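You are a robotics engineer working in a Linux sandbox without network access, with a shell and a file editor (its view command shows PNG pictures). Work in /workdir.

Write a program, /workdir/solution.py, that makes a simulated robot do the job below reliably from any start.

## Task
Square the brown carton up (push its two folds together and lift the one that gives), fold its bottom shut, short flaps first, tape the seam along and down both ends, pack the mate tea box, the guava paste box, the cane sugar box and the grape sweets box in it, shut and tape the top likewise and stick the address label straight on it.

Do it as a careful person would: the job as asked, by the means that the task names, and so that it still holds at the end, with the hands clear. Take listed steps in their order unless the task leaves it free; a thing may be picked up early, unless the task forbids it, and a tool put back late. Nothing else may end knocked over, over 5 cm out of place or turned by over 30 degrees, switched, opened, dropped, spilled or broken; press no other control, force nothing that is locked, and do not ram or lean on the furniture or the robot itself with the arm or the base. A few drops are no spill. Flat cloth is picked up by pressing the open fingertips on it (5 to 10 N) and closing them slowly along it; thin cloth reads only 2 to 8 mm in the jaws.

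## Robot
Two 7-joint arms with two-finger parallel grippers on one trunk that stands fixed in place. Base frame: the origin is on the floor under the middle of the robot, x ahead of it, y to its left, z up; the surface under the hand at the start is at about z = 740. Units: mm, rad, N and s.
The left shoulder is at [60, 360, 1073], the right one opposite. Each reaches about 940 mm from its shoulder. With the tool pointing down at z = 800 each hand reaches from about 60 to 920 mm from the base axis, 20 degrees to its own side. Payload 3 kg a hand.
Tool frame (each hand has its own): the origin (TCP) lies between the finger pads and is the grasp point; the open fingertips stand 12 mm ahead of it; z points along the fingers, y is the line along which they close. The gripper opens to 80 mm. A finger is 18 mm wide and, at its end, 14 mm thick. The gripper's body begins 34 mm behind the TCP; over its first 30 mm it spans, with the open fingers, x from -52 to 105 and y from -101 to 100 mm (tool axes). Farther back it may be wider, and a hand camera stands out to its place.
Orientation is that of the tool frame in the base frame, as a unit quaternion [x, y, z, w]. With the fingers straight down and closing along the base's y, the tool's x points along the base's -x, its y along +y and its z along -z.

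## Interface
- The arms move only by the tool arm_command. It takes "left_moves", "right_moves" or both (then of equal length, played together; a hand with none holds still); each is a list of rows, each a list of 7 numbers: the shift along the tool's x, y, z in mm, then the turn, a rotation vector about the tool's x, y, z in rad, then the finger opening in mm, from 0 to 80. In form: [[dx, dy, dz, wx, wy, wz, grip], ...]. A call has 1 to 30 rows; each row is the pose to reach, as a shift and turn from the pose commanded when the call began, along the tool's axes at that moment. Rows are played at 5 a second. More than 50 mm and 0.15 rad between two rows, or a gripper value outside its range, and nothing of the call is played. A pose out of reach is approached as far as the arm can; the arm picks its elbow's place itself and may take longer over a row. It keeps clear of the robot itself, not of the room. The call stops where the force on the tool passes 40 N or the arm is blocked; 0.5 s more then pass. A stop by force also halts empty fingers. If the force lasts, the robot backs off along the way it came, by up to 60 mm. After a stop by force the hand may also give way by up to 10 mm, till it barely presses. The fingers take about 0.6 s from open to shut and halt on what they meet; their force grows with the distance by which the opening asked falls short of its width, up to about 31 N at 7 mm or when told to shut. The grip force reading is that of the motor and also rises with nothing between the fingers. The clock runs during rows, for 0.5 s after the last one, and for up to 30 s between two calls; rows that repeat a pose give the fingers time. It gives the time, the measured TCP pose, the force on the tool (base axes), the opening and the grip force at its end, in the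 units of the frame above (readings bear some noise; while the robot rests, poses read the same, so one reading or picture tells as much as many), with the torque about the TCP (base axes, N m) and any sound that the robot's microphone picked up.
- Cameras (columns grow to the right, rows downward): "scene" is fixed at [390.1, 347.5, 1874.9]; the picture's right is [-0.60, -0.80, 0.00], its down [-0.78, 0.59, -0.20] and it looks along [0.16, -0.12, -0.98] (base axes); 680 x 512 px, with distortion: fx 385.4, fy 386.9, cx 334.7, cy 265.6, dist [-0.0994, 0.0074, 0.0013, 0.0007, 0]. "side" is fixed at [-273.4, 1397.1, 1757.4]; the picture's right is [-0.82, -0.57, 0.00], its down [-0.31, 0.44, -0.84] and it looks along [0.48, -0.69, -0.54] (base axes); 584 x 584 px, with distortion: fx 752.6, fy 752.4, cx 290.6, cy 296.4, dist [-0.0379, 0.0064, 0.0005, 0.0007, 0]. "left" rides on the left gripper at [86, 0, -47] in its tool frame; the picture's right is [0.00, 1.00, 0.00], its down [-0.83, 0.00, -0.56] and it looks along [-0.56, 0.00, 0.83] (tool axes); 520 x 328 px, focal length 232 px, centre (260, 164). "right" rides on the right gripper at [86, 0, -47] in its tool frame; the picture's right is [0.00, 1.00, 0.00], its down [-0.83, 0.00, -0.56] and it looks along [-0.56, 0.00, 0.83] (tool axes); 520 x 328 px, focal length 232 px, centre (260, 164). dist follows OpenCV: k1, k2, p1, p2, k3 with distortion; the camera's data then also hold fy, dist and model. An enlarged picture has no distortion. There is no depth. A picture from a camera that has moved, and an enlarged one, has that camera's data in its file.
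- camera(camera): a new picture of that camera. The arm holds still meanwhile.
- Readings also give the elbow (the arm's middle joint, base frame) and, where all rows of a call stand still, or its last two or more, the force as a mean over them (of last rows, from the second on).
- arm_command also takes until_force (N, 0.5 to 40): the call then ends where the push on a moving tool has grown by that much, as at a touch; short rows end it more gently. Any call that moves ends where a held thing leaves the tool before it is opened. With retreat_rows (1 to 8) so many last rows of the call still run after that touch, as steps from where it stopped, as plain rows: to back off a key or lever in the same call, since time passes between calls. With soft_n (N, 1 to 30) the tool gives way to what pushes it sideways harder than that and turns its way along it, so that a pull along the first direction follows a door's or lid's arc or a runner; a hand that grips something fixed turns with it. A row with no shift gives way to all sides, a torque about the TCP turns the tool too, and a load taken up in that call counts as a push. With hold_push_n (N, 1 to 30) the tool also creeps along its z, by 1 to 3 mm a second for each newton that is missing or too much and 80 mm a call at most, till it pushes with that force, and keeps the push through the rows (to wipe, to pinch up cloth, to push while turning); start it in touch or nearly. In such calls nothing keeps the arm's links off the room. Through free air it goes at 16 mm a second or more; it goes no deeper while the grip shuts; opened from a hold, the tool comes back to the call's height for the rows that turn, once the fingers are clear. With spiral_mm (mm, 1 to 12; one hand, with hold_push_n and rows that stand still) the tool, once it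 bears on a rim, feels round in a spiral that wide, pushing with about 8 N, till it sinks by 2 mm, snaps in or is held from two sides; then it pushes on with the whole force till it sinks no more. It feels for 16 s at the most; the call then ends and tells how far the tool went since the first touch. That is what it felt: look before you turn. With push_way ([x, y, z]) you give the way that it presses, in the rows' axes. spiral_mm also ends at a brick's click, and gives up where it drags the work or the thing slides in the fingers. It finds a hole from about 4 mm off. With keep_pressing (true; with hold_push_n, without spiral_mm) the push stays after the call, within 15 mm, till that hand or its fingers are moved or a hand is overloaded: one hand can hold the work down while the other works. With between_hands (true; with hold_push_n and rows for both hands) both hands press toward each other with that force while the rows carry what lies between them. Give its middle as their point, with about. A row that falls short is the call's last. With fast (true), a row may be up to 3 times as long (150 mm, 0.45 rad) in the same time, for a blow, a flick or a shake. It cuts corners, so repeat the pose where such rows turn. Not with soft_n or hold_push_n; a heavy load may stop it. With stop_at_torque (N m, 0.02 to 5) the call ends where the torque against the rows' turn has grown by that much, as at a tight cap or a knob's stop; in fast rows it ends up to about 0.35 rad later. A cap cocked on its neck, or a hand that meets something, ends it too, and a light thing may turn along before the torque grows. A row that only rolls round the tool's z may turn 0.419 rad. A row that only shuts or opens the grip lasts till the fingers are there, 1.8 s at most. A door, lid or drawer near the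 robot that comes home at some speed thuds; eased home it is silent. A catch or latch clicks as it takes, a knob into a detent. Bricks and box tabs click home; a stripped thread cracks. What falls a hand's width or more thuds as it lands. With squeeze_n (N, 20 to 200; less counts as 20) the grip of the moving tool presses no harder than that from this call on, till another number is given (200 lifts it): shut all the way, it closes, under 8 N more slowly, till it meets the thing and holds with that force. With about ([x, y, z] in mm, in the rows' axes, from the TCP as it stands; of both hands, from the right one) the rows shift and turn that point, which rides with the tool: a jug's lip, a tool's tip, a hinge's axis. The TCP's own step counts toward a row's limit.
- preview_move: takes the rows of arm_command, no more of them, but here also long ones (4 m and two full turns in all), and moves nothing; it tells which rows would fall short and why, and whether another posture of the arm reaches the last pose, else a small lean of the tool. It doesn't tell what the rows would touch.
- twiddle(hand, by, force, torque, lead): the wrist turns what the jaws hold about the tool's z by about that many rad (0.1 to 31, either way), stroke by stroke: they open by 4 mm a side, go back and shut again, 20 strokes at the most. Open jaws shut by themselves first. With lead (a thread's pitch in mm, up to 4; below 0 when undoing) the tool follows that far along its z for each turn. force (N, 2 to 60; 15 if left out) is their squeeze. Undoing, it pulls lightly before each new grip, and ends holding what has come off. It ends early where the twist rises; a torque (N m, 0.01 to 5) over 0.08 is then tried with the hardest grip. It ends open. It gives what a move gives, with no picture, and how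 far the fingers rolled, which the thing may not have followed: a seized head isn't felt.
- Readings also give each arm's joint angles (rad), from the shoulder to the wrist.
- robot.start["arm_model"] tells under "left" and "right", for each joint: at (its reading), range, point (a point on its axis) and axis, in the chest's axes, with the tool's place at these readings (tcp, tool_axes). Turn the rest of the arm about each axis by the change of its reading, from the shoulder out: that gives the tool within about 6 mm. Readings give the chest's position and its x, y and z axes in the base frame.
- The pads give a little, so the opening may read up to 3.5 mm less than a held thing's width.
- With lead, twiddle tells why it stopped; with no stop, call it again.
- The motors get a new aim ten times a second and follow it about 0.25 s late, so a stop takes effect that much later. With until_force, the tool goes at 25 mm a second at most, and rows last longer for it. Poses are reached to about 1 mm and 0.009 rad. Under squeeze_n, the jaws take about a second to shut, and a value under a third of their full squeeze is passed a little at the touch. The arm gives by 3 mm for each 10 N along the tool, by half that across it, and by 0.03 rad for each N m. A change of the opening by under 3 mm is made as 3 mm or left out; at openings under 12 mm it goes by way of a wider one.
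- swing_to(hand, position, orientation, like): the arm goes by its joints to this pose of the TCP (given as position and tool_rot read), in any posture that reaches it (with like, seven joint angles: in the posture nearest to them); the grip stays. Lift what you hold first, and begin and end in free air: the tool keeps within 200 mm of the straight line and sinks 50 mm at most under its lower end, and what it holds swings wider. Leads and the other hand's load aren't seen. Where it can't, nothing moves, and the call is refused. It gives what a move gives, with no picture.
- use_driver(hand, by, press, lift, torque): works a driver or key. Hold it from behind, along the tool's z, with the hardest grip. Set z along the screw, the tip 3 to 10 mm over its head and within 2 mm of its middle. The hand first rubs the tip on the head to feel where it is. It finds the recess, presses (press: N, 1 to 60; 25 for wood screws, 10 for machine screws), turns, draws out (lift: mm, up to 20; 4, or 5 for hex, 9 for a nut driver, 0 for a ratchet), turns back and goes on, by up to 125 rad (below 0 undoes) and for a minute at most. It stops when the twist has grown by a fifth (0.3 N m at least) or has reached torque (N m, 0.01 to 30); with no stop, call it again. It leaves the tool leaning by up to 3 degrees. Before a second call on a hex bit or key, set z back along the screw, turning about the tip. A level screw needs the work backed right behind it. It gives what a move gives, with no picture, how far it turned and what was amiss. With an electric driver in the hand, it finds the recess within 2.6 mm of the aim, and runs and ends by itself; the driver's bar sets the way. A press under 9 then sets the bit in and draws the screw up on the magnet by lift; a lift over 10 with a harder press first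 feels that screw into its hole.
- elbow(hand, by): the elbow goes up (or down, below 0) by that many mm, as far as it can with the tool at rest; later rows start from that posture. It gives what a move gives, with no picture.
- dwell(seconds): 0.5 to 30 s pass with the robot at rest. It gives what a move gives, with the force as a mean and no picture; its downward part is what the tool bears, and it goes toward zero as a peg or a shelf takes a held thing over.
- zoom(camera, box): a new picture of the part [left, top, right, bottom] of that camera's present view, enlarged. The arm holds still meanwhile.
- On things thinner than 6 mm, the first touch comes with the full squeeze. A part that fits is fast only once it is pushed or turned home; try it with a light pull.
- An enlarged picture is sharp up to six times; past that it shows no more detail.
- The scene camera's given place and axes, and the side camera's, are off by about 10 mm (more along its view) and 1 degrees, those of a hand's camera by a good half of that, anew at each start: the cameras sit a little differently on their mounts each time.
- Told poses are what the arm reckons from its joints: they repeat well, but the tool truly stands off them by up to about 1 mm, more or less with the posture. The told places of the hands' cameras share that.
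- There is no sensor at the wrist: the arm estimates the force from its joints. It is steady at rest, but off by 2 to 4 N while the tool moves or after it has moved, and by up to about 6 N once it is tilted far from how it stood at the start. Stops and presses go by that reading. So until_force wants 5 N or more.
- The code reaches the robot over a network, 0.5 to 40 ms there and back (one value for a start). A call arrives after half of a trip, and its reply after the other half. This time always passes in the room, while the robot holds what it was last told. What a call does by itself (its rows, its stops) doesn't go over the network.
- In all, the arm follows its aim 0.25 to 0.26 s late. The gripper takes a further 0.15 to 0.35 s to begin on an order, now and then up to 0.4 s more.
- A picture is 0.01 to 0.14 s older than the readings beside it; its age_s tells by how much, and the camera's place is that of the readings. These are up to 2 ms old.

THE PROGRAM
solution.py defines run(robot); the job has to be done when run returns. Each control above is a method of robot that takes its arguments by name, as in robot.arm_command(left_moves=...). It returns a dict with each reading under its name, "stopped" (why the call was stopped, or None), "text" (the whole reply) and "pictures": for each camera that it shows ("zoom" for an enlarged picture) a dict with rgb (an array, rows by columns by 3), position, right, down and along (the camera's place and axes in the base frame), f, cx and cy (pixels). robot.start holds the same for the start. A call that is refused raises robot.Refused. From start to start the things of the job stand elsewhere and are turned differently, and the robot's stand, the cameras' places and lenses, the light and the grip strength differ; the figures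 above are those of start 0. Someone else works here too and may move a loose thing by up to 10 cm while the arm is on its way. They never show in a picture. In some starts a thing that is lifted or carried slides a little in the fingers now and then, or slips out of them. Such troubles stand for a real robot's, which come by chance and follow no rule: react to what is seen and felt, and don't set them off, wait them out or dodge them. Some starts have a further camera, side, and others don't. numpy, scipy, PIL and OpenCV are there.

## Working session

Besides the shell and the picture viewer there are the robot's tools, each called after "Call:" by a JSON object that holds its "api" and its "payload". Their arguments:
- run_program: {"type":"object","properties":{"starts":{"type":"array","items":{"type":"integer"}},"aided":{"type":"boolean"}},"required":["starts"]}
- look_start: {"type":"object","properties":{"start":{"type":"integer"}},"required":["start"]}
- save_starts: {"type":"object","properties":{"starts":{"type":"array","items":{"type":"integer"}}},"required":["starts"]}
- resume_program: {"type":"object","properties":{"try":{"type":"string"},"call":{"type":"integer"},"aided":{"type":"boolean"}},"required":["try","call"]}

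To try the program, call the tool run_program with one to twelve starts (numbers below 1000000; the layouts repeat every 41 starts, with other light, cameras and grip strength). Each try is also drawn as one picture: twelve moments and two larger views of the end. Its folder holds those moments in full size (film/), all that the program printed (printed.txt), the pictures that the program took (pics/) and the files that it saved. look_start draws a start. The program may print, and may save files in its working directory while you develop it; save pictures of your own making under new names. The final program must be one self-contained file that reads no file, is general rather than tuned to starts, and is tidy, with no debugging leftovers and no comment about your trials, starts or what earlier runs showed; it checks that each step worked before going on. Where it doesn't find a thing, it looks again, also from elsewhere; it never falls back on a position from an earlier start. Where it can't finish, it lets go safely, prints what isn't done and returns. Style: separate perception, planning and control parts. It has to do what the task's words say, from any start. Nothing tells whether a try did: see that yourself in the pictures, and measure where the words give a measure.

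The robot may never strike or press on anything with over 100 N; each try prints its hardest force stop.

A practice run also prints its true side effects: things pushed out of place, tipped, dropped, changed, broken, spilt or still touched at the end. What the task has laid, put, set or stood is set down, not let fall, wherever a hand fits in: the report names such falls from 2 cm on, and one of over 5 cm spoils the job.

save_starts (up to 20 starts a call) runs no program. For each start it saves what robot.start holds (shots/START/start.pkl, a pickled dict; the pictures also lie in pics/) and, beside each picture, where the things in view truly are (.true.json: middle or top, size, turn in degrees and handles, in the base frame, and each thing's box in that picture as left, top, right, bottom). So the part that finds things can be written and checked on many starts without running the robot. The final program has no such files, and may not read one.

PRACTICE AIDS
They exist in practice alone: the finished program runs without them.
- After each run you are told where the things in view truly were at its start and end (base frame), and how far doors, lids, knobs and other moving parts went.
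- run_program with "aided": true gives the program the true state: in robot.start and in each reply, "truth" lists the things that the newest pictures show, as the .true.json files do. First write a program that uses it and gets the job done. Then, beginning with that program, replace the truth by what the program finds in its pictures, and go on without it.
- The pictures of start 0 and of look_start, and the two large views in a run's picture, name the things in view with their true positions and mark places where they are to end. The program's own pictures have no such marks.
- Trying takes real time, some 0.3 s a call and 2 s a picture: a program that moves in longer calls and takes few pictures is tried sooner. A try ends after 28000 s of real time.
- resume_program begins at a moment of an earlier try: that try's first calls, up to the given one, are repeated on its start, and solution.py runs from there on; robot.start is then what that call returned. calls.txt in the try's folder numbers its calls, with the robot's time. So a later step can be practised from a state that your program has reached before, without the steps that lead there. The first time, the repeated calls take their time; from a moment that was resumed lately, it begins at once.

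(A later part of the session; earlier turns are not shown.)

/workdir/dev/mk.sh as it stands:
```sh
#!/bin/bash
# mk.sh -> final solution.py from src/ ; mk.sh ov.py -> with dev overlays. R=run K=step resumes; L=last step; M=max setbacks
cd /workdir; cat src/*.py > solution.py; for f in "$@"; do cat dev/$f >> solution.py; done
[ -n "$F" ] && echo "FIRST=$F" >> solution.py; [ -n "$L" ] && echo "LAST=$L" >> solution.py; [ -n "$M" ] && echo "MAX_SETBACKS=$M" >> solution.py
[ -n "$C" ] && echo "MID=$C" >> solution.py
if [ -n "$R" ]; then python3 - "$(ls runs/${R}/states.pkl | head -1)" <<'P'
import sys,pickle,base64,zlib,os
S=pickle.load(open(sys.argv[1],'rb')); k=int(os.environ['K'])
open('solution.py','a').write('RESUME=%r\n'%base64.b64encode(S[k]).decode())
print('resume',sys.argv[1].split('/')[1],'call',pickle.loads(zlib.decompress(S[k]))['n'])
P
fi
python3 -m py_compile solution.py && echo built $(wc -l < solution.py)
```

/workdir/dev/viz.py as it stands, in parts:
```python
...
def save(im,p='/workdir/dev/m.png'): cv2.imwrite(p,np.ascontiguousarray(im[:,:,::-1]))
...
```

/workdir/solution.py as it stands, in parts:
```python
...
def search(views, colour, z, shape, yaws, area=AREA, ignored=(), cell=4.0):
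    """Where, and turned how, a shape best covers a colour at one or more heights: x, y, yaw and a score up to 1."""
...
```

```bash
cd /workdir; cp -r src dev/src_096; dev/mk.sh; awk 'length>120 {print FILENAME": "FNR}' solution.py; python3 - <<'E'
import ast,re,collections
s=open('/workdir/solution.py').read(); t=ast.parse(s)
names=collections.Counter(re.findall(r'[A-Za-z_]\w*',s))
defs=[n.name for n in ast.walk(t) if isinstance(n,(ast.FunctionDef,ast.ClassDef))]
defs+=[x.id for n in ast.walk(t) if isinstance(n,ast.Assign) for tg in n.targets for x in ast.walk(tg) if isinstance(x,ast.Name)]
defs+=[a.asname or a.name for n in ast.walk(t) if isinstance(n,(ast.Import,ast.ImportFrom)) for a in n.names]
print('unused',[d for d in set(defs) if names[d]<2])
print([l for l in s.splitlines() if re.search(r'truth|open\(|pickle|trial|start \d|run \d',l)])
E
cp solution.py dev/final_097.py; sed -n 1,30p solution.py
```

```text
built 2442
unused []
[]
"""Square a flat carton, tape its bottom, pack four boxes, tape its top and label it.

The file has five parts: geometry and shapes, perception, planning, control and the job.
Lengths are in mm, angles in degrees unless they are joint angles, forces in N.
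A pose or frame is a 4 x 4 matrix in the robot's base frame.
"""
import itertools
import re
from contextlib import contextmanager, suppress
from dataclasses import dataclass, field, replace
from functools import partial

import cv2
import numpy as np
from scipy.optimize import least_squares
from scipy.spatial.transform import Rotation

HANDS = ('left', 'right')
SIDE = {'left': 1, 'right': -1}
TABLE = 740.0


class Setback(Exception):
    """A step did not have the effect that it should have."""


class Shortfall(Setback):
    """An arm could not go all the way."""
```

Call:
{"api": "run_program", "payload": {"starts": [1021,1022,1023,1024,1025,1026,1027,1028,1029,1030,1031,1032], "aided": false}}

```text
start 1021: the program ran to its end; ended at 890 s after 546 calls; force stops 0; side effects: none; picture: runs/097_start1021/film.png
truly, at the start (base frame, mm): brown carton middle [743.0, 55.0, 742.0], turned -94.0 degrees; mate tea box middle [527.0, 261.0, 759.0], turned -3.0 degrees; brown carton inside top [688.0, 59.0, 818.0], turned -94.0 degrees; guava paste box middle [581.0, 362.0, 757.0], turned 178.0 degrees; cane sugar box middle [725.0, 231.0, 755.0], turned 17.0 degrees; grape sweets box middle [716.0, 384.0, 756.0], turned 46.0 degrees; address label middle [725.0, -505.0, 815.0], turned -99.0 degrees; brown carton back bottom flap middle [633.0, -87.0, 751.0], turned to 0.0 degrees (shut 90.0, open 0.0); red tape gun middle [666.0, -279.0, 769.0], turned 16.0 degrees; table football ball middle [588.0, 440.0, 763.0], turned -173.0 degrees; small wooden dish middle [591.0, 446.0, 754.0], turned -87.0 degrees; brown carton back wall middle [732.0, -94.0, 751.0], turned to 178.0 degrees (shut 90.0, open 0.0); brown carton left bottom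 flap middle [651.0, 97.0, 748.0], turned to 0.0 degrees (shut 90.0, open 0.0); brown carton front bottom flap middle [644.0, 62.0, 742.0], turned to 0.0 degrees (shut 90.0, open 0.0); brown carton left wall middle [745.0, 90.0, 748.0], turned to 2.0 degrees (shut 90.0, open 0.0); brown carton back top flap middle [830.0, -102.0, 751.0], turned to 0.0 degrees (shut 90.0, open 0.0)
truly, at the end (base frame, mm): brown carton middle [651.0, 5.0, 802.0], turned -91.0 degrees; mate tea box middle [560.0, -67.0, 766.0], turned -7.0 degrees; guava paste box middle [559.0, 14.0, 762.0], turned -179.0 degrees; cane sugar box middle [563.0, 3.0, 794.0], turned -1.0 degrees; grape sweets box middle [563.0, 2.0, 825.0], turned -1.0 degrees; address label middle [543.0, 10.0, 865.0], turned -1.0 degrees; table football ball middle [588.0, 440.0, 763.0], turned -173.0 degrees; small wooden dish middle [591.0, 446.0, 754.0], turned -87.0 degrees
truly, parts that move: brown carton back bottom flap turns from 90 (shut) to 0 (open) degrees: 0 at the start, -2.4 to 90.3 on the way, 90 at the end; brown carton back wall turns from 90 (shut) to 0 (open) degrees: 178 at the start, 45 to 178 on the way, 90.5 at the end; brown carton left bottom flap turns from 90 (shut) to 0 (open) degrees: 0 at the start, 0 to 152.6 on the way, 89.7 at the end; brown carton front bottom flap turns from 90 (shut) to 0 (open) degrees: 0 at the start, 0 to 90.5 on the way, 90 at the end; brown carton left wall turns from 90 (shut) to 0 (open) degrees: 2 at the start, 2 to 135 on the way, 89.5 at the end; brown carton back top flap turns from 90 (shut) to 0 (open) degrees: 0 at the start, -92.3 to 90.6 on the way, 90.5 at the end; brown carton right bottom flap turns from 90 (shut) to 0 (open) degrees: -0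 at the start, -0 to 148.3 on the way, 89.9 at the end; brown carton left top flap turns from 90 (shut) to 0 (open) degrees: 0 at the start, 0 to 154.4 on the way, 93.4 at the end
Done.

start 1022: the program ran to its end; ended at 858 s after 531 calls; force stops 0; side effects: none; picture: runs/097_start1022/film.png
truly, at the start (base frame, mm): brown carton middle [611.0, 165.0, 742.0], turned 14.0 degrees; mate tea box middle [515.0, 379.0, 759.0], turned 119.0 degrees; brown carton inside top [624.0, 112.0, 818.0], turned 14.0 degrees; guava paste box middle [514.0, 534.0, 757.0], turned -75.0 degrees; cane sugar box middle [683.0, 389.0, 755.0], turned -18.0 degrees; grape sweets box middle [723.0, 560.0, 756.0], turned -149.0 degrees; address label middle [544.0, -389.0, 815.0], turned -82.0 degrees; brown carton left top flap middle [555.0, 249.0, 748.0], turned to 0.0 degrees (shut 90.0, open 0.0); brown carton front top flap middle [588.0, 261.0, 742.0], turned to 0.0 degrees (shut 90.0, open 0.0); brown carton left bottom flap middle [600.0, 64.0, 748.0], turned to 0.0 degrees (shut 90.0, open 0.0); table football ball middle [612.0, 535.0, 763.0], turned -177.0 degrees; small wooden dish middle [615.0, 540.0, 754.0], turned -90.0 degrees; brown carton front bottom flap middle [635.0, 69.0, 742.0], turned to 0.0 degrees (shut 90.0, open 0.0); brown carton left wall middle [577.0, 157.0, 748.0], turned to 2.0 degrees (shut 90.0, open 0.0); red tape gun middle [686.0, -173.0, 769.0], turned 15.0 degrees
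truly, at the end (base frame, mm): brown carton middle [653.0, 50.0, 802.0], turned -86.0 degrees; mate tea box middle [571.0, -39.0, 766.0], turned 4.0 degrees; brown carton inside top [576.0, 45.0, 748.0], turned -86.0 degrees; guava paste box middle [560.0, 50.0, 762.0], turned -174.0 degrees; cane sugar box middle [565.0, 39.0, 794.0], turned 5.0 degrees; grape sweets box middle [563.0, 39.0, 825.0], turned 4.0 degrees; address label middle [542.0, 45.0, 865.0], turned 4.0 degrees; table football ball middle [612.0, 535.0, 763.0], turned -177.0 degrees; small wooden dish middle [615.0, 540.0, 754.0], turned -90.0 degrees; label feeder middle [570.0, -385.0, 777.0], turned -82.0 degrees
truly, parts that move: brown carton left top flap turns from 90 (shut) to 0 (open) degrees: 0 at the start, 0 to 151.8 on the way, 91.8 at the end; brown carton front top flap turns from 90 (shut) to 0 (open) degrees: 0 at the start, -91.2 to 90.4 on the way, 90.3 at the end; brown carton left bottom flap turns from 90 (shut) to 0 (open) degrees: 0 at the start, 0 to 152.4 on the way, 89.7 at the end; brown carton front bottom flap turns from 90 (shut) to 0 (open) degrees: 0 at the start, 0 to 90.4 on the way, 90 at the end; brown carton left wall turns from 90 (shut) to 0 (open) degrees: 2 at the start, 2 to 135 on the way, 88 at the end; brown carton back top flap turns from 90 (shut) to 0 (open) degrees: 0 at the start, -92.4 to 90.5 on the way, 90.4 at the end; brown carton back wall turns from 90 (shut) to 0 (open) degrees: 178 at the start, 45 to 178 on the way, 92 at the end; brown carton back bottom flap turns from 90 (shut) to 0 (open) degrees: 0 at the start, -2.2 to 90.3 on the way, 90 at the end
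Done.

start 1023: the program ran to its end; ended at 873 s after 518 calls; force stops 0; side effects: none; picture: runs/097_start1023/film.png
truly, at the start (base frame, mm): brown carton middle [733.0, 35.0, 742.0], turned -94.0 degrees; mate tea box middle [595.0, 216.0, 759.0], turned -17.0 degrees; brown carton inside top [679.0, 39.0, 818.0], turned -94.0 degrees; guava paste box middle [633.0, 339.0, 757.0], turned 96.0 degrees; cane sugar box middle [760.0, 280.0, 755.0], turned -158.0 degrees; grape sweets box middle [836.0, 390.0, 756.0], turned 126.0 degrees; address label middle [735.0, -493.0, 815.0], turned -97.0 degrees; brown carton back bottom flap middle [624.0, -107.0, 751.0], turned to 0.0 degrees (shut 90.0, open 0.0); brown carton back wall middle [722.0, -114.0, 751.0], turned to 178.0 degrees (shut 90.0, open 0.0); red tape gun middle [710.0, -330.0, 769.0], turned 0.0 degrees; brown carton front bottom flap middle [635.0, 43.0, 742.0], turned to 0.0 degrees (shut 90.0, open 0.0); brown carton left bottom flap middle [641.0, 77.0, 748.0], turned to 0.0 degrees (shut 90.0, open 0.0); brown carton back top flap middle [821.0, -121.0, 751.0], turned to 0.0 degrees (shut 90.0, open 0.0); brown carton left wall middle [736.0, 70.0, 748.0], turned to 2.0 degrees (shut 90.0, open 0.0); brown carton front top flap middle [832.0, 28.0, 742.0], turned to 0.0 degrees (shut 90.0, open 0.0)
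truly, at the end (base frame, mm): brown carton middle [684.0, -22.0, 802.0], turned -94.0 degrees; mate tea box middle [588.0, -95.0, 766.0], turned 173.0 degrees; brown carton inside top [607.0, -16.0, 748.0], turned -94.0 degrees; guava paste box middle [597.0, -8.0, 762.0], turned -4.0 degrees; cane sugar box middle [597.0, -19.0, 794.0], turned -4.0 degrees; grape sweets box middle [596.0, -18.0, 825.0], turned -4.0 degrees; address label middle [577.0, -10.0, 865.0], turned -5.0 degrees
truly, parts that move: brown carton back bottom flap turns from 90 (shut) to 0 (open) degrees: 0 at the start, -2.3 to 90.4 on the way, 90 at the end; brown carton back wall turns from 90 (shut) to 0 (open) degrees: 178 at the start, 45 to 178 on the way, 91.2 at the end; brown carton front bottom flap turns from 90 (shut) to 0 (open) degrees: 0 at the start, 0 to 90.5 on the way, 90 at the end; brown carton left bottom flap turns from 90 (shut) to 0 (open) degrees: 0 at the start, 0 to 153.2 on the way, 89.7 at the end; brown carton back top flap turns from 90 (shut) to 0 (open) degrees: 0 at the start, -93 to 90.6 on the way, 90.5 at the end; brown carton left wall turns from 90 (shut) to 0 (open) degrees: 2 at the start, 2 to 135 on the way, 88.8 at the end; brown carton front top flap turns from 90 (shut) to 0 (open) degrees: 0 at the start, -91.4 to 90.4 on the way, 90.4 at the end; brown carton right bottom flap turns from 90 (shut) to 0 (open) degrees: -0 at the start, -0 to 150.9 on the way, 89.9 at the end
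Done.

start 1024: the program ran to its end; ended at 1269 s after 778 calls; force stops 0; side effects: none; picture: runs/097_start1024/film.png
truly, at the start (base frame, mm): brown carton middle [725.0, 105.0, 742.0], turned -90.0 degrees; mate tea box middle [672.0, 318.0, 759.0], turned 41.0 degrees; brown carton inside top [670.0, 105.0, 818.0], turned -90.0 degrees; guava paste box middle [687.0, 416.0, 757.0], turned 1.0 degrees; cane sugar box middle [794.0, 282.0, 755.0], turned 112.0 degrees; grape sweets box middle [824.0, 442.0, 756.0], turned -100.0 degrees; address label middle [644.0, -431.0, 815.0], turned -100.0 degrees; brown carton back bottom flap middle [626.0, -45.0, 751.0], turned to 0.0 degrees (shut 90.0, open 0.0); brown carton back wall middle [725.0, -45.0, 751.0], turned to 178.0 degrees (shut 90.0, open 0.0); red tape gun middle [783.0, -218.0, 769.0], turned 5.0 degrees; table football ball middle [709.0, 539.0, 763.0], turned -172.0 degrees; small wooden dish middle [711.0, 544.0, 754.0], turned -86.0 degrees; label feeder middle [669.0, -435.0, 777.0], turned -100.0 degrees; brown carton left bottom flap middle [630.0, 140.0, 748.0], turned to 0.0 degrees (shut 90.0, open 0.0); brown carton back top flap middle [824.0, -45.0, 751.0], turned to 0.0 degrees (shut 90.0, open 0.0); brown carton front bottom flap middle [626.0, 105.0, 742.0], turned to 0.0 degrees (shut 90.0, open 0.0)
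truly, at the end (base frame, mm): brown carton middle [715.0, 14.0, 802.0], turned -90.0 degrees; mate tea box middle [634.0, -61.0, 766.0], turned 179.0 degrees; brown carton inside top [638.0, 14.0, 748.0], turned -90.0 degrees; guava paste box middle [628.0, 20.0, 762.0], turned -179.0 degrees; cane sugar box middle [626.0, 7.0, 793.0], turned 1.0 degrees; grape sweets box middle [630.0, 6.0, 824.0], turned 1.0 degrees; address label middle [607.0, 20.0, 865.0], turned 0.0 degrees; label feeder middle [669.0, -435.0, 777.0], turned -100.0 degrees
truly, parts that move: brown carton back bottom flap turns from 90 (shut) to 0 (open) degrees: 0 at the start, -2.5 to 90.4 on the way, 90 at the end; brown carton back wall turns from 90 (shut) to 0 (open) degrees: 178 at the start, 45 to 178 on the way, 91.9 at the end; brown carton left bottom flap turns from 90 (shut) to 0 (open) degrees: 0 at the start, 0 to 151.2 on the way, 89.7 at the end; brown carton back top flap turns from 90 (shut) to 0 (open) degrees: 0 at the start, -92.2 to 90.4 on the way, 90.4 at the end; brown carton front bottom flap turns from 90 (shut) to 0 (open) degrees: 0 at the start, 0 to 90.5 on the way, 90 at the end; brown carton left wall turns from 90 (shut) to 0 (open) degrees: 2 at the start, 2 to 135 on the way, 88.2 at the end; brown carton right bottom flap turns from 90 (shut) to 0 (open) degrees: -0 at the start, -0 to 152.4 on the way, 89.9 at the end; brown carton right wall turns from 90 (shut) to 0 (open) degrees: 2 at the start, 2 to 135 on the way, 88.2 at the end
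taping the top: the tape does not run along the seam and down both ends
taping the top: the tape does not run along the seam and down both ends
taping the top: the tape does not run along the seam and down both ends
Done.

start 1025: the program ran to its end; ended at 849 s after 522 calls; force stops 0; side effects: none; picture: runs/097_start1025/film.png
truly, at the start (base frame, mm): brown carton middle [575.0, 155.0, 742.0], turned -90.0 degrees; mate tea box middle [506.0, 385.0, 759.0], turned -136.0 degrees; brown carton inside top [520.0, 155.0, 818.0], turned -90.0 degrees; guava paste box middle [439.0, 528.0, 757.0], turned 87.0 degrees; cane sugar box middle [619.0, 355.0, 755.0], turned -63.0 degrees; grape sweets box middle [719.0, 391.0, 756.0], turned 103.0 degrees; address label middle [565.0, -370.0, 815.0], turned -90.0 degrees; brown carton back top flap middle [674.0, 5.0, 751.0], turned to 0.0 degrees (shut 90.0, open 0.0); brown carton back wall middle [575.0, 5.0, 751.0], turned to 178.0 degrees (shut 90.0, open 0.0); red tape gun middle [614.0, -218.0, 769.0], turned 5.0 degrees; brown carton left bottom flap middle [480.0, 190.0, 748.0], turned to 0.0 degrees (shut 90.0, open 0.0); brown carton front top flap middle [674.0, 155.0, 742.0], turned to 0.0 degrees (shut 90.0, open 0.0); brown carton back bottom flap middle [476.0, 5.0, 751.0], turned to 0.0 degrees (shut 90.0, open 0.0); brown carton left top flap middle [670.0, 190.0, 748.0], turned to 0.0 degrees (shut 90.0, open 0.0); brown carton front bottom flap middle [476.0, 155.0, 742.0], turned to 0.0 degrees (shut 90.0, open 0.0); table football ball middle [557.0, 554.0, 763.0], turned -176.0 degrees
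truly, at the end (base frame, mm): brown carton middle [652.0, 23.0, 802.0], turned -90.0 degrees; mate tea box middle [566.0, -58.0, 766.0], turned 179.0 degrees; brown carton inside top [576.0, 23.0, 748.0], turned -90.0 degrees; guava paste box middle [566.0, 31.0, 762.0], turned -180.0 degrees; cane sugar box middle [563.0, 20.0, 794.0], turned -179.0 degrees; grape sweets box middle [563.0, 19.0, 825.0], turned 1.0 degrees; address label middle [543.0, 30.0, 865.0], turned 0.0 degrees; table football ball middle [557.0, 554.0, 763.0], turned -176.0 degrees; small wooden dish middle [560.0, 560.0, 754.0], turned -90.0 degrees; label feeder middle [591.0, -370.0, 777.0], turned -90.0 degrees
truly, parts that move: brown carton back top flap turns from 90 (shut) to 0 (open) degrees: 0 at the start, -92.7 to 90.4 on the way, 90.4 at the end; brown carton back wall turns from 90 (shut) to 0 (open) degrees: 178 at the start, 45 to 178 on the way, 91.2 at the end; brown carton left bottom flap turns from 90 (shut) to 0 (open) degrees: 0 at the start, 0 to 150 on the way, 89.7 at the end; brown carton front top flap turns from 90 (shut) to 0 (open) degrees: 0 at the start, -91.5 to 90.5 on the way, 90.4 at the end; brown carton back bottom flap turns from 90 (shut) to 0 (open) degrees: 0 at the start, -2.6 to 90.4 on the way, 90 at the end; brown carton left top flap turns from 90 (shut) to 0 (open) degrees: 0 at the start, 0 to 150 on the way, 91.6 at the end; brown carton front bottom flap turns from 90 (shut) to 0 (open) degrees: 0 at the start, 0 to 90.4 on the way, 90 at the end; brown carton left wall turns from 90 (shut) to 0 (open) degrees: 2 at the start, 2 to 135 on the way, 88.8 at the end
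Done.

start 1026: the program ran to its end; ended at 862 s after 531 calls; force stops 0; side effects: none; picture: runs/097_start1026/film.png
truly, at the start (base frame, mm): brown carton middle [675.0, 155.0, 742.0], turned -90.0 degrees; mate tea box middle [690.0, 358.0, 759.0], turned -88.0 degrees; brown carton inside top [620.0, 155.0, 818.0], turned -90.0 degrees; guava paste box middle [553.0, 328.0, 757.0], turned 98.0 degrees; cane sugar box middle [814.0, 371.0, 755.0], turned 86.0 degrees; grape sweets box middle [752.0, 499.0, 756.0], turned 83.0 degrees; address label middle [665.0, -370.0, 815.0], turned -90.0 degrees; red tape gun middle [714.0, -218.0, 769.0], turned 5.0 degrees; table football ball middle [657.0, 554.0, 763.0], turned -176.0 degrees; brown carton right wall middle [675.0, -30.0, 744.0], turned to 2.0 degrees (shut 90.0, open 0.0); brown carton right bottom flap middle [580.0, -30.0, 744.0], turned to -0.0 degrees (shut 90.0, open 0.0); brown carton back wall middle [675.0, 5.0, 751.0], turned to 178.0 degrees (shut 90.0, open 0.0); small wooden dish middle [660.0, 560.0, 754.0], turned -90.0 degrees; brown carton left bottom flap middle [580.0, 190.0, 748.0], turned to 0.0 degrees (shut 90.0, open 0.0); brown carton back bottom flap middle [576.0, 5.0, 751.0], turned to 0.0 degrees (shut 90.0, open 0.0); brown carton right top flap middle [770.0, -30.0, 744.0], turned to -0.0 degrees (shut 90.0, open 0.0)
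truly, at the end (base frame, mm): brown carton middle [667.0, 26.0, 802.0], turned -88.0 degrees; mate tea box middle [580.0, -55.0, 766.0], turned 176.0 degrees; brown carton inside top [590.0, 23.0, 748.0], turned -88.0 degrees; guava paste box middle [579.0, 30.0, 762.0], turned 3.0 degrees; cane sugar box middle [579.0, 20.0, 794.0], turned 2.0 degrees; grape sweets box middle [578.0, 20.0, 825.0], turned 2.0 degrees; address label middle [560.0, 27.0, 865.0], turned 2.0 degrees; table football ball middle [657.0, 554.0, 763.0], turned -176.0 degrees; small wooden dish middle [660.0, 560.0, 754.0], turned -90.0 degrees
truly, parts that move: brown carton right wall turns from 90 (shut) to 0 (open) degrees: 2 at the start, 2 to 135 on the way, 88 at the end; brown carton right bottom flap turns from 90 (shut) to 0 (open) degrees: -0 at the start, -0 to 151.6 on the way, 89.7 at the end; brown carton back wall turns from 90 (shut) to 0 (open) degrees: 178 at the start, 45 to 178 on the way, 92 at the end; brown carton left bottom flap turns from 90 (shut) to 0 (open) degrees: 0 at the start, 0 to 151.3 on the way, 89.7 at the end; brown carton back bottom flap turns from 90 (shut) to 0 (open) degrees: 0 at the start, -2.4 to 90.4 on the way, 90 at the end; brown carton right top flap turns from 90 (shut) to 0 (open) degrees: -0 at the start, -0 to 147.1 on the way, 90.6 at the end; brown carton back top flap turns from 90 (shut) to 0 (open) degrees: 0 at the start, -91.4 to 90.4 on the way, 90.3 at the end; brown carton front bottom flap turns from 90 (shut) to 0 (open) degrees: 0 at the start, 0 to 90.4 on the way, 90 at the end
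Done.

start 1027: the program ran to its end; ended at 858 s after 527 calls; force stops 0; side effects: none; picture: runs/097_start1027/film.png
truly, at the start (base frame, mm): brown carton middle [546.0, 50.0, 742.0], turned -70.0 degrees; mate tea box middle [521.0, 257.0, 759.0], turned 76.0 degrees; brown carton inside top [495.0, 32.0, 818.0], turned -70.0 degrees; guava paste box middle [468.0, 381.0, 757.0], turned 89.0 degrees; cane sugar box middle [662.0, 257.0, 755.0], turned 26.0 degrees; grape sweets box middle [792.0, 287.0, 756.0], turned 25.0 degrees; address label middle [655.0, -551.0, 815.0], turned -111.0 degrees; brown carton back wall middle [598.0, -90.0, 751.0], turned to 178.0 degrees (shut 90.0, open 0.0); brown carton right wall middle [610.0, -123.0, 744.0], turned to 2.0 degrees (shut 90.0, open 0.0); brown carton back top flap middle [691.0, -56.0, 751.0], turned to 0.0 degrees (shut 90.0, open 0.0); brown carton back bottom flap middle [505.0, -124.0, 751.0], turned to 0.0 degrees (shut 90.0, open 0.0); brown carton right bottom flap middle [521.0, -156.0, 744.0], turned to -0.0 degrees (shut 90.0, open 0.0); table football ball middle [609.0, 420.0, 763.0], turned -143.0 degrees; brown carton front top flap middle [639.0, 85.0, 742.0], turned to 0.0 degrees (shut 90.0, open 0.0); small wooden dish middle [609.0, 426.0, 754.0], turned -57.0 degrees; brown carton left wall middle [534.0, 83.0, 748.0], turned to 2.0 degrees (shut 90.0, open 0.0)
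truly, at the end (base frame, mm): brown carton middle [652.0, 0.0, 802.0], turned -91.0 degrees; mate tea box middle [561.0, -72.0, 766.0], turned -6.0 degrees; brown carton inside top [575.0, 1.0, 748.0], turned -91.0 degrees; guava paste box middle [563.0, 8.0, 762.0], turned -1.0 degrees; cane sugar box middle [565.0, -2.0, 794.0], turned 179.0 degrees; grape sweets box middle [565.0, -2.0, 825.0], turned 179.0 degrees; address label middle [543.0, 9.0, 865.0], turned -1.0 degrees; label feeder middle [680.0, -560.0, 777.0], turned -111.0 degrees; table football ball middle [609.0, 420.0, 763.0], turned -143.0 degrees; small wooden dish middle [609.0, 426.0, 754.0], turned -57.0 degrees
truly, parts that move: brown carton back wall turns from 90 (shut) to 0 (open) degrees: 178 at the start, 45 to 178 on the way, 90.8 at the end; brown carton right wall turns from 90 (shut) to 0 (open) degrees: 2 at the start, 2 to 135 on the way, 89.2 at the end; brown carton back top flap turns from 90 (shut) to 0 (open) degrees: 0 at the start, -93.2 to 90.5 on the way, 90.5 at the end; brown carton back bottom flap turns from 90 (shut) to 0 (open) degrees: 0 at the start, -2.3 to 90.4 on the way, 90 at the end; brown carton right bottom flap turns from 90 (shut) to 0 (open) degrees: -0 at the start, -0 to 151 on the way, 89.7 at the end; brown carton front top flap turns from 90 (shut) to 0 (open) degrees: 0 at the start, -91.8 to 90.4 on the way, 90.3 at the end; brown carton left wall turns from 90 (shut) to 0 (open) degrees: 2 at the start, 2 to 135 on the way, 89.2 at the end; brown carton left top flap turns from 90 (shut) to 0 (open) degrees: 0 at the start, 0 to 152.4 on the way, 92.1 at the end
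Done.

start 1028: the program ran to its end; ended at 850 s after 532 calls; force stops 0; side effects: none; picture: runs/097_start1028/film.png
truly, at the start (base frame, mm): brown carton middle [623.0, 124.0, 742.0], turned -91.0 degrees; mate tea box middle [657.0, 341.0, 759.0], turned 7.0 degrees; brown carton inside top [568.0, 126.0, 818.0], turned -91.0 degrees; guava paste box middle [612.0, 459.0, 757.0], turned -173.0 degrees; cane sugar box middle [794.0, 331.0, 755.0], turned 49.0 degrees; grape sweets box middle [805.0, 454.0, 756.0], turned -8.0 degrees; address label middle [677.0, -383.0, 815.0], turned -114.0 degrees; brown carton back bottom flap middle [521.0, -23.0, 751.0], turned to 0.0 degrees (shut 90.0, open 0.0); brown carton back wall middle [619.0, -25.0, 751.0], turned to 178.0 degrees (shut 90.0, open 0.0); brown carton front bottom flap middle [524.0, 127.0, 742.0], turned to 0.0 degrees (shut 90.0, open 0.0); brown carton left bottom flap middle [529.0, 162.0, 748.0], turned to 0.0 degrees (shut 90.0, open 0.0); brown carton back top flap middle [718.0, -28.0, 751.0], turned to 0.0 degrees (shut 90.0, open 0.0); brown carton left wall middle [624.0, 160.0, 748.0], turned to 2.0 degrees (shut 90.0, open 0.0); table football ball middle [618.0, 560.0, 763.0], turned 153.0 degrees; brown carton front top flap middle [722.0, 122.0, 742.0], turned to 0.0 degrees (shut 90.0, open 0.0); red tape gun middle [752.0, -191.0, 769.0], turned 5.0 degrees
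truly, at the end (base frame, mm): brown carton middle [664.0, 27.0, 802.0], turned -89.0 degrees; mate tea box middle [575.0, -55.0, 766.0], turned 178.0 degrees; brown carton inside top [587.0, 26.0, 748.0], turned -89.0 degrees; guava paste box middle [573.0, 33.0, 762.0], turned 2.0 degrees; cane sugar box middle [574.0, 23.0, 794.0], turned -179.0 degrees; grape sweets box middle [574.0, 23.0, 825.0], turned -179.0 degrees; address label middle [554.0, 31.0, 865.0], turned 1.0 degrees; table football ball middle [618.0, 560.0, 763.0], turned 153.0 degrees; small wooden dish middle [624.0, 563.0, 754.0], turned -121.0 degrees
truly, parts that move: brown carton back bottom flap turns from 90 (shut) to 0 (open) degrees: 0 at the start, -2.4 to 90.4 on the way, 90 at the end; brown carton back wall turns from 90 (shut) to 0 (open) degrees: 178 at the start, 45 to 178 on the way, 90.9 at the end; brown carton front bottom flap turns from 90 (shut) to 0 (open) degrees: 0 at the start, 0 to 90.5 on the way, 90 at the end; brown carton left bottom flap turns from 90 (shut) to 0 (open) degrees: 0 at the start, 0 to 151.6 on the way, 89.7 at the end; brown carton back top flap turns from 90 (shut) to 0 (open) degrees: 0 at the start, -92.5 to 90.5 on the way, 90.4 at the end; brown carton left wall turns from 90 (shut) to 0 (open) degrees: 2 at the start, 2 to 135 on the way, 89.1 at the end; brown carton front top flap turns from 90 (shut) to 0 (open) degrees: 0 at the start, -91.2 to 90.4 on the way, 90.3 at the end; brown carton left top flap turns from 90 (shut) to 0 (open) degrees: 0 at the start, 0 to 151.6 on the way, 91.7 at the end
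Done.

start 1029: the program ran to its end; ended at 860 s after 532 calls; force stops 0; side effects: none; picture: runs/097_start1029/film.png
truly, at the start (base frame, mm): brown carton middle [626.0, 170.0, 742.0], turned -87.0 degrees; mate tea box middle [495.0, 360.0, 759.0], turned 10.0 degrees; brown carton inside top [571.0, 166.0, 818.0], turned -87.0 degrees; guava paste box middle [566.0, 451.0, 757.0], turned -7.0 degrees; cane sugar box middle [639.0, 339.0, 755.0], turned -170.0 degrees; grape sweets box middle [743.0, 408.0, 756.0], turned 95.0 degrees; address label middle [509.0, -388.0, 815.0], turned -101.0 degrees; table football ball middle [592.0, 541.0, 763.0], turned 164.0 degrees; brown carton back wall middle [635.0, 20.0, 751.0], turned to 178.0 degrees (shut 90.0, open 0.0); brown carton left bottom flap middle [529.0, 199.0, 748.0], turned to 0.0 degrees (shut 90.0, open 0.0); brown carton right wall middle [637.0, -15.0, 744.0], turned to 2.0 degrees (shut 90.0, open 0.0); brown carton back bottom flap middle [536.0, 14.0, 751.0], turned to 0.0 degrees (shut 90.0, open 0.0); small wooden dish middle [597.0, 546.0, 754.0], turned -110.0 degrees; brown carton right bottom flap middle [542.0, -21.0, 744.0], turned to -0.0 degrees (shut 90.0, open 0.0); brown carton left wall middle [624.0, 205.0, 748.0], turned to 2.0 degrees (shut 90.0, open 0.0); brown carton back top flap middle [733.0, 26.0, 751.0], turned to 0.0 degrees (shut 90.0, open 0.0)
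truly, at the end (base frame, mm): brown carton middle [652.0, 28.0, 802.0], turned -88.0 degrees; mate tea box middle [568.0, -55.0, 766.0], turned 179.0 degrees; brown carton inside top [576.0, 25.0, 748.0], turned -88.0 degrees; guava paste box middle [562.0, 32.0, 762.0], turned -178.0 degrees; cane sugar box middle [563.0, 21.0, 794.0], turned 2.0 degrees; grape sweets box middle [565.0, 21.0, 825.0], turned 3.0 degrees; address label middle [543.0, 28.0, 865.0], turned 2.0 degrees; table football ball middle [592.0, 541.0, 763.0], turned 164.0 degrees; label feeder middle [535.0, -394.0, 777.0], turned -101.0 degrees; small wooden dish middle [597.0, 546.0, 754.0], turned -110.0 degrees
truly, parts that move: brown carton back wall turns from 90 (shut) to 0 (open) degrees: 178 at the start, 45 to 178 on the way, 91.1 at the end; brown carton left bottom flap turns from 90 (shut) to 0 (open) degrees: 0 at the start, 0 to 151.1 on the way, 89.7 at the end; brown carton right wall turns from 90 (shut) to 0 (open) degrees: 2 at the start, 2 to 135 on the way, 88.9 at the end; brown carton back bottom flap turns from 90 (shut) to 0 (open) degrees: 0 at the start, -2.4 to 90.3 on the way, 90 at the end; brown carton right bottom flap turns from 90 (shut) to 0 (open) degrees: -0 at the start, -0 to 150 on the way, 89.7 at the end; brown carton left wall turns from 90 (shut) to 0 (open) degrees: 2 at the start, 2 to 135 on the way, 88.9 at the end; brown carton back top flap turns from 90 (shut) to 0 (open) degrees: 0 at the start, -92 to 90.5 on the way, 90.4 at the end; brown carton right top flap turns from 90 (shut) to 0 (open) degrees: -0 at the start, -0.6 to 148.1 on the way, 91.9 at the end
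Done.

start 1030: the program ran to its end; ended at 834 s after 517 calls; force stops 0; side effects: none; picture: runs/097_start1030/film.png
truly, at the start (base frame, mm): brown carton middle [675.0, 55.0, 742.0], turned -90.0 degrees; mate tea box middle [595.0, 250.0, 759.0], turned 3.0 degrees; brown carton inside top [620.0, 55.0, 818.0], turned -90.0 degrees; guava paste box middle [595.0, 350.0, 757.0], turned -4.0 degrees; cane sugar box middle [718.0, 318.0, 755.0], turned -161.0 degrees; grape sweets box middle [764.0, 437.0, 756.0], turned -107.0 degrees; address label middle [665.0, -470.0, 815.0], turned -90.0 degrees; table football ball middle [657.0, 454.0, 763.0], turned -176.0 degrees; small wooden dish middle [660.0, 460.0, 754.0], turned -90.0 degrees; brown carton back bottom flap middle [576.0, -95.0, 751.0], turned to 0.0 degrees (shut 90.0, open 0.0); brown carton right bottom flap middle [580.0, -130.0, 744.0], turned to -0.0 degrees (shut 90.0, open 0.0); brown carton back wall middle [675.0, -95.0, 751.0], turned to 178.0 degrees (shut 90.0, open 0.0); brown carton right wall middle [675.0, -130.0, 744.0], turned to 2.0 degrees (shut 90.0, open 0.0); brown carton back top flap middle [774.0, -95.0, 751.0], turned to 0.0 degrees (shut 90.0, open 0.0); brown carton front bottom flap middle [576.0, 55.0, 742.0], turned to 0.0 degrees (shut 90.0, open 0.0); brown carton right top flap middle [770.0, -130.0, 744.0], turned to -0.0 degrees (shut 90.0, open 0.0)
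truly, at the end (base frame, mm): brown carton middle [668.0, -10.0, 802.0], turned -92.0 degrees; mate tea box middle [576.0, -84.0, 766.0], turned -7.0 degrees; brown carton inside top [591.0, -7.0, 748.0], turned -92.0 degrees; guava paste box middle [583.0, 3.0, 762.0], turned -2.0 degrees; cane sugar box middle [581.0, -9.0, 793.0], turned 0.0 degrees; grape sweets box middle [579.0, -9.0, 824.0], turned -3.0 degrees; address label middle [560.0, -1.0, 865.0], turned -3.0 degrees; table football ball middle [657.0, 454.0, 763.0], turned -176.0 degrees; label feeder middle [691.0, -470.0, 777.0], turned -90.0 degrees
truly, parts that move: brown carton back bottom flap turns from 90 (shut) to 0 (open) degrees: 0 at the start, -2.4 to 90.4 on the way, 90 at the end; brown carton right bottom flap turns from 90 (shut) to 0 (open) degrees: -0 at the start, -0 to 153.9 on the way, 89.7 at the end; brown carton back wall turns from 90 (shut) to 0 (open) degrees: 178 at the start, 45 to 178 on the way, 90.3 at the end; brown carton right wall turns from 90 (shut) to 0 (open) degrees: 2 at the start, 2 to 135 on the way, 89.7 at the end; brown carton back top flap turns from 90 (shut) to 0 (open) degrees: 0 at the start, -92.4 to 90.6 on the way, 90.5 at the end; brown carton front bottom flap turns from 90 (shut) to 0 (open) degrees: 0 at the start, 0 to 90.5 on the way, 90 at the end; brown carton right top flap turns from 90 (shut) to 0 (open) degrees: -0 at the start, -0 to 150.4 on the way, 93.3 at the end; brown carton left wall turns from 90 (shut) to 0 (open) degrees: 2 at the start, 2 to 135 on the way, 89.7 at the end
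Done.

start 1031: the program ran to its end; ended at 847 s after 516 calls; force stops 0; side effects: none; picture: runs/097_start1031/film.png
truly, at the start (base frame, mm): brown carton middle [681.0, 109.0, 742.0], turned -80.0 degrees; mate tea box middle [639.0, 297.0, 759.0], turned 6.0 degrees; brown carton inside top [628.0, 99.0, 818.0], turned -80.0 degrees; guava paste box middle [625.0, 383.0, 757.0], turned -13.0 degrees; cane sugar box middle [903.0, 258.0, 755.0], turned 90.0 degrees; grape sweets box middle [775.0, 323.0, 756.0], turned 1.0 degrees; address label middle [610.0, -445.0, 815.0], turned -93.0 degrees; table football ball middle [631.0, 518.0, 763.0], turned 177.0 degrees; small wooden dish middle [635.0, 523.0, 754.0], turned -97.0 degrees; brown carton back wall middle [708.0, -38.0, 751.0], turned to 178.0 degrees (shut 90.0, open 0.0); red tape gun middle [731.0, -246.0, 769.0], turned 2.0 degrees; brown carton back bottom flap middle [611.0, -56.0, 751.0], turned to 0.0 degrees (shut 90.0, open 0.0); brown carton left bottom flap middle [582.0, 127.0, 748.0], turned to 0.0 degrees (shut 90.0, open 0.0); brown carton left wall middle [675.0, 144.0, 748.0], turned to 2.0 degrees (shut 90.0, open 0.0); brown carton back top flap middle [806.0, -20.0, 751.0], turned to 0.0 degrees (shut 90.0, open 0.0); brown carton front bottom flap middle [584.0, 91.0, 742.0], turned to 0.0 degrees (shut 90.0, open 0.0)
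truly, at the end (base frame, mm): brown carton middle [712.0, 25.0, 802.0], turned -89.0 degrees; mate tea box middle [618.0, -55.0, 766.0], turned -4.0 degrees; brown carton inside top [635.0, 24.0, 748.0], turned -89.0 degrees; guava paste box middle [623.0, 31.0, 762.0], turned 2.0 degrees; cane sugar box middle [624.0, 22.0, 794.0], turned -5.0 degrees; grape sweets box middle [620.0, 21.0, 825.0], turned 1.0 degrees; address label middle [604.0, 28.0, 865.0], turned 0.0 degrees; table football ball middle [631.0, 518.0, 763.0], turned 177.0 degrees; label feeder middle [636.0, -446.0, 777.0], turned -93.0 degrees; small wooden dish middle [635.0, 523.0, 754.0], turned -97.0 degrees
truly, parts that move: brown carton back wall turns from 90 (shut) to 0 (open) degrees: 178 at the start, 45 to 178 on the way, 91.6 at the end; brown carton back bottom flap turns from 90 (shut) to 0 (open) degrees: 0 at the start, -2.5 to 90.5 on the way, 90 at the end; brown carton left bottom flap turns from 90 (shut) to 0 (open) degrees: 0 at the start, 0 to 146.8 on the way, 89.7 at the end; brown carton left wall turns from 90 (shut) to 0 (open) degrees: 2 at the start, 2 to 135 on the way, 88.4 at the end; brown carton back top flap turns from 90 (shut) to 0 (open) degrees: 0 at the start, -92.2 to 90.5 on the way, 90.5 at the end; brown carton front bottom flap turns from 90 (shut) to 0 (open) degrees: 0 at the start, 0 to 90.4 on the way, 90 at the end; brown carton left top flap turns from 90 (shut) to 0 (open) degrees: 0 at the start, 0 to 151.1 on the way, 91.7 at the end; brown carton right bottom flap turns from 90 (shut) to 0 (open) degrees: -0 at the start, -0 to 155 on the way, 89.9 at the end
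Done.

start 1032: the program ran to its end; ended at 879 s after 530 calls; force stops 0; side effects: none; picture: runs/097_start1032/film.png
truly, at the start (base frame, mm): brown carton middle [630.0, -12.0, 742.0], turned -97.0 degrees; mate tea box middle [542.0, 169.0, 759.0], turned 5.0 degrees; brown carton inside top [575.0, -6.0, 818.0], turned -97.0 degrees; guava paste box middle [536.0, 276.0, 757.0], turned 3.0 degrees; cane sugar box middle [726.0, 164.0, 755.0], turned 163.0 degrees; grape sweets box middle [679.0, 282.0, 756.0], turned 137.0 degrees; address label middle [679.0, -529.0, 815.0], turned -102.0 degrees; brown carton back wall middle [612.0, -161.0, 751.0], turned to 178.0 degrees (shut 90.0, open 0.0); brown carton back bottom flap middle [514.0, -150.0, 751.0], turned to 0.0 degrees (shut 90.0, open 0.0); table football ball middle [507.0, 415.0, 763.0], turned -175.0 degrees; small wooden dish middle [511.0, 421.0, 754.0], turned -89.0 degrees; red tape gun middle [602.0, -353.0, 769.0], turned 6.0 degrees; brown carton back top flap middle [710.0, -173.0, 751.0], turned to 0.0 degrees (shut 90.0, open 0.0); brown carton front bottom flap middle [531.0, -1.0, 742.0], turned to 0.0 degrees (shut 90.0, open 0.0); brown carton left bottom flap middle [539.0, 34.0, 748.0], turned to 0.0 degrees (shut 90.0, open 0.0); brown carton left wall middle [634.0, 22.0, 748.0], turned to 2.0 degrees (shut 90.0, open 0.0)
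truly, at the end (base frame, mm): brown carton middle [635.0, -99.0, 802.0], turned -102.0 degrees; mate tea box middle [528.0, -157.0, 766.0], turned 165.0 degrees; brown carton inside top [560.0, -83.0, 748.0], turned -102.0 degrees; guava paste box middle [547.0, -70.0, 760.0], turned 167.0 degrees; cane sugar box middle [543.0, -79.0, 792.0], turned 169.0 degrees; grape sweets box middle [547.0, -80.0, 823.0], turned 166.0 degrees; address label middle [532.0, -67.0, 865.0], turned -13.0 degrees; table football ball middle [507.0, 415.0, 763.0], turned -175.0 degrees; small wooden dish middle [511.0, 421.0, 754.0], turned -89.0 degrees; label feeder middle [704.0, -534.0, 777.0], turned -102.0 degrees
truly, parts that move: brown carton back wall turns from 90 (shut) to 0 (open) degrees: 178 at the start, 45 to 178 on the way, 89.5 at the end; brown carton back bottom flap turns from 90 (shut) to 0 (open) degrees: 0 at the start, -2.4 to 90.5 on the way, 90 at the end; brown carton back top flap turns from 90 (shut) to 0 (open) degrees: 0 at the start, -92.4 to 90.5 on the way, 90.5 at the end; brown carton front bottom flap turns from 90 (shut) to 0 (open) degrees: 0 at the start, -0.6 to 90.6 on the way, 90 at the end; brown carton left bottom flap turns from 90 (shut) to 0 (open) degrees: 0 at the start, 0 to 154.6 on the way, 90.3 at the end; brown carton left wall turns from 90 (shut) to 0 (open) degrees: 2 at the start, 2 to 135 on the way, 90.5 at the end; brown carton left top flap turns from 90 (shut) to 0 (open) degrees: 0 at the start, 0 to 152.9 on the way, 93.1 at the end; brown carton front top flap turns from 90 (shut) to 0 (open) degrees: 0 at the start, -91.2 to 90.5 on the way, 90.4 at the end
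Done.
```

```bash
cd /workdir; cat dev/t30.py; python3 dev/t30.py 097; ls runs/097_start1024/pics | grep png | tail -75 | tr '\n' ' '
```

```text
import sys,glob,json
from PIL import Image, ImageDraw
run=sys.argv[1]
ds=sorted(glob.glob(f'/workdir/runs/{run}_start*'))
ims=[]
for d in ds:
    L=sorted(glob.glob(d+'/pics/*_left.png'))[-1]
    R=sorted(glob.glob(d+'/pics/*_right.png'))[-1]
    for f in (L,R):
        i=Image.open(f).convert('RGB')
        ImageDraw.Draw(i).text((3,3),d.split('_')[-1]+' '+f.split('/')[-1],fill=(255,255,0))
        ims.append(i)
def m(ims,out,cols=4):
    w,h=ims[0].size
    rows=(len(ims)+cols-1)//cols
    M=Image.new('RGB',(w*cols,h*rows))
    for k,i in enumerate(ims): M.paste(i,((k%cols)*w,(k//cols)*h))
    M.save(out)
m(ims[:12],'/workdir/dev/m1.png'); 
if ims[12:]: m(ims[12:],'/workdir/dev/m2.png')
326_left.png 330_left.png 351_left.png 352_right.png 356_left.png 357_right.png 360_left.png 364_left.png 383_left.png 384_right.png 388_left.png 389_right.png 392_left.png 397_left.png 416_left.png 417_right.png 421_left.png 422_right.png 427_left.png 428_right.png 438_left.png 439_right.png 444_left.png 445_right.png 453_left.png 454_right.png 463_right.png 466_right.png 470_right.png 478_right.png 481_right.png 508_right.png 517_right.png 530_left.png 531_right.png 537_left.png 538_right.png 546_right.png 549_right.png 553_right.png 562_right.png 565_right.png 591_right.png 601_right.png 613_left.png 614_right.png 620_left.png 621_right.png 629_right.png 632_right.png 636_right.png 645_right.png 648_right.png 673_right.png 682_right.png 695_left.png 696_right.png 702_left.png 703_right.png 711_right.png 714_right.png 718_right.png 726_right.png 729_right.png 755_right.png 765_right.png 777_left.png 778_right.png 781_right.png 784_right.png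 790_right.png 796_right.png 820_left.png 834_left.png 835_right.png 
```

View /workdir/dev/m1.png

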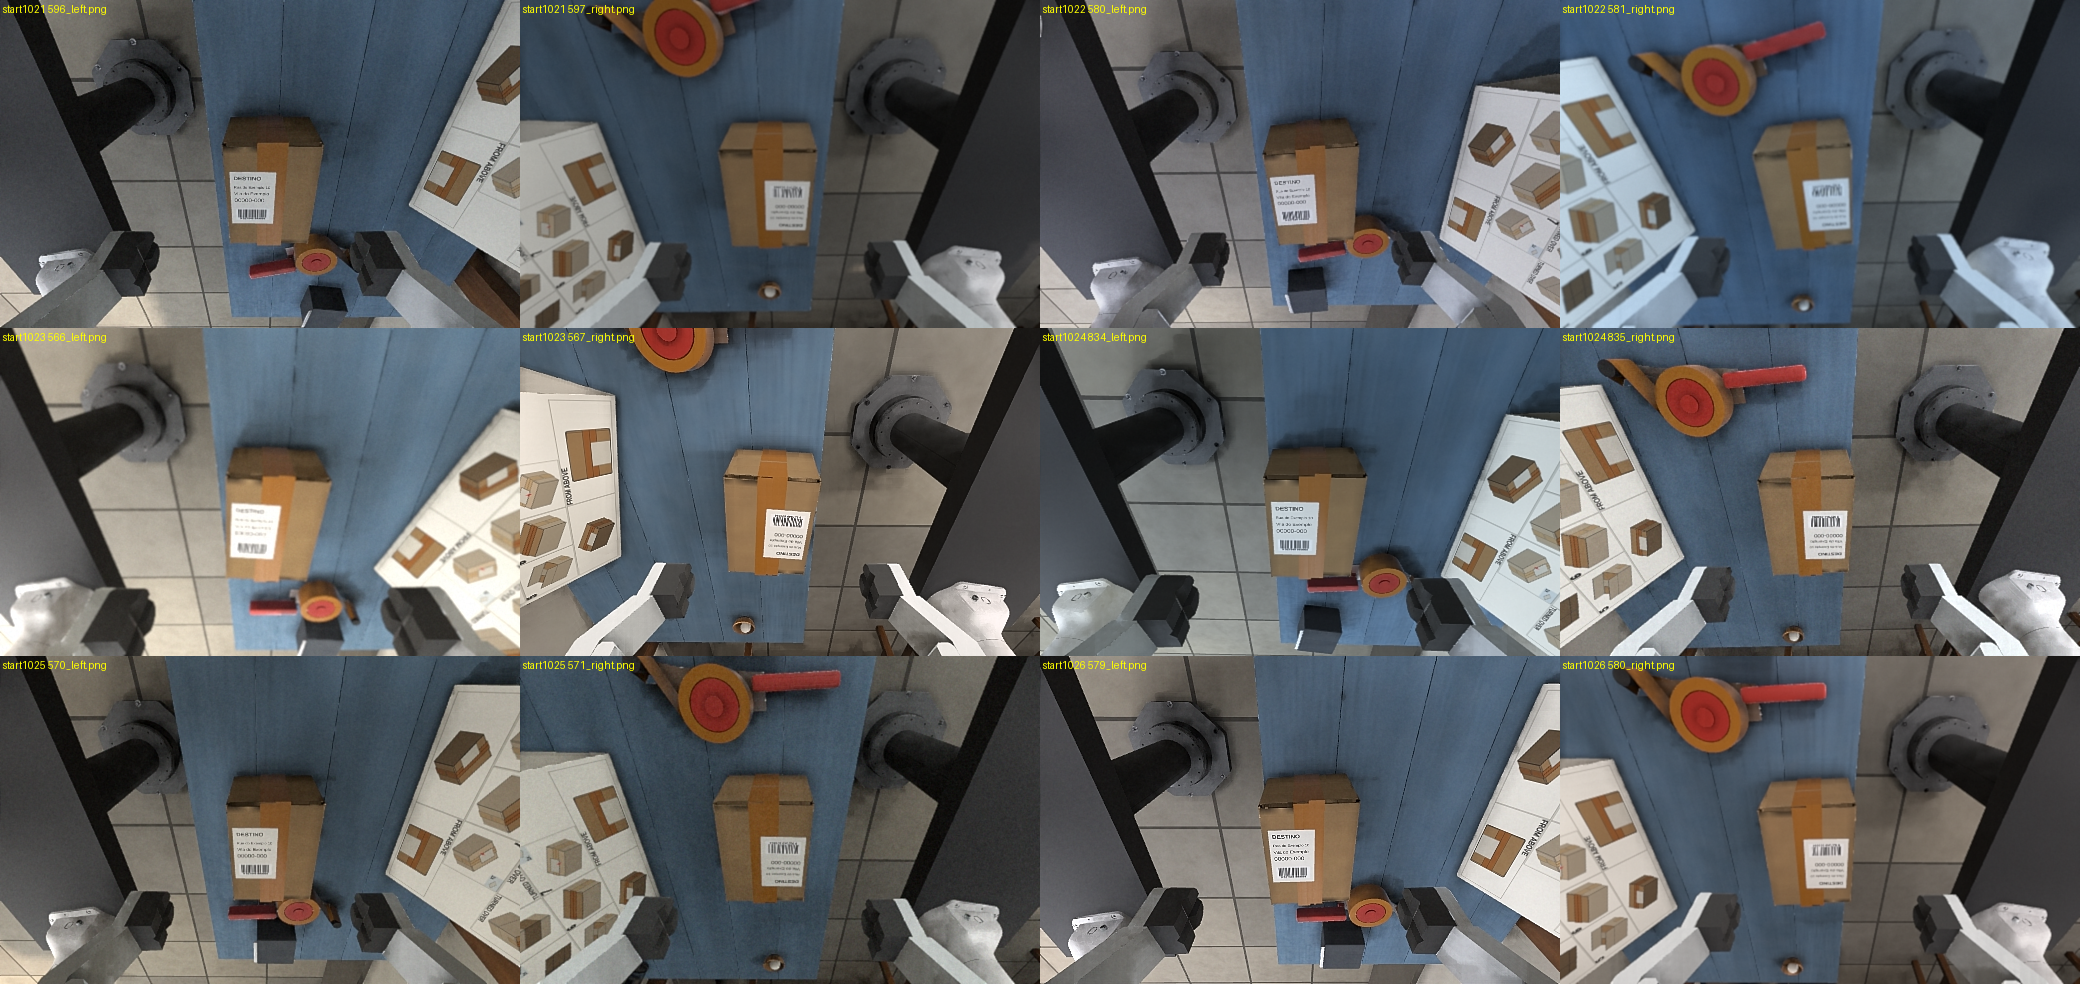

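```bash
cd /workdir; cat > dev/t45.py <<'E'
import sys
from PIL import Image, ImageDraw
import numpy as np
d=sys.argv[1]; ims=[]
for n in sys.argv[2:]:
    import glob
    f=glob.glob(f'{d}/pics/{n}_*.png')[0]
    i=Image.open(f).convert('RGB').crop((170,90,370,270)).resize((500,450),Image.LANCZOS)
    a=(np.asarray(i)/255.)**0.6; i=Image.fromarray((a*255).astype(np.uint8))
    ImageDraw.Draw(i).text((3,3),f.split('/')[-1],fill=(255,255,0)); ims.append(i)
c=4; M=Image.new('RGB',(500*c,450*((len(ims)+c-1)//c)))
for k,i in enumerate(ims): M.paste(i,((k%c)*500,(k//c)*450))
M.save('/workdir/dev/m.png')
E
python3 dev/t45.py runs/097_start1024 530 613 695 777 531 614 696 778
```

```text
(no output)
```

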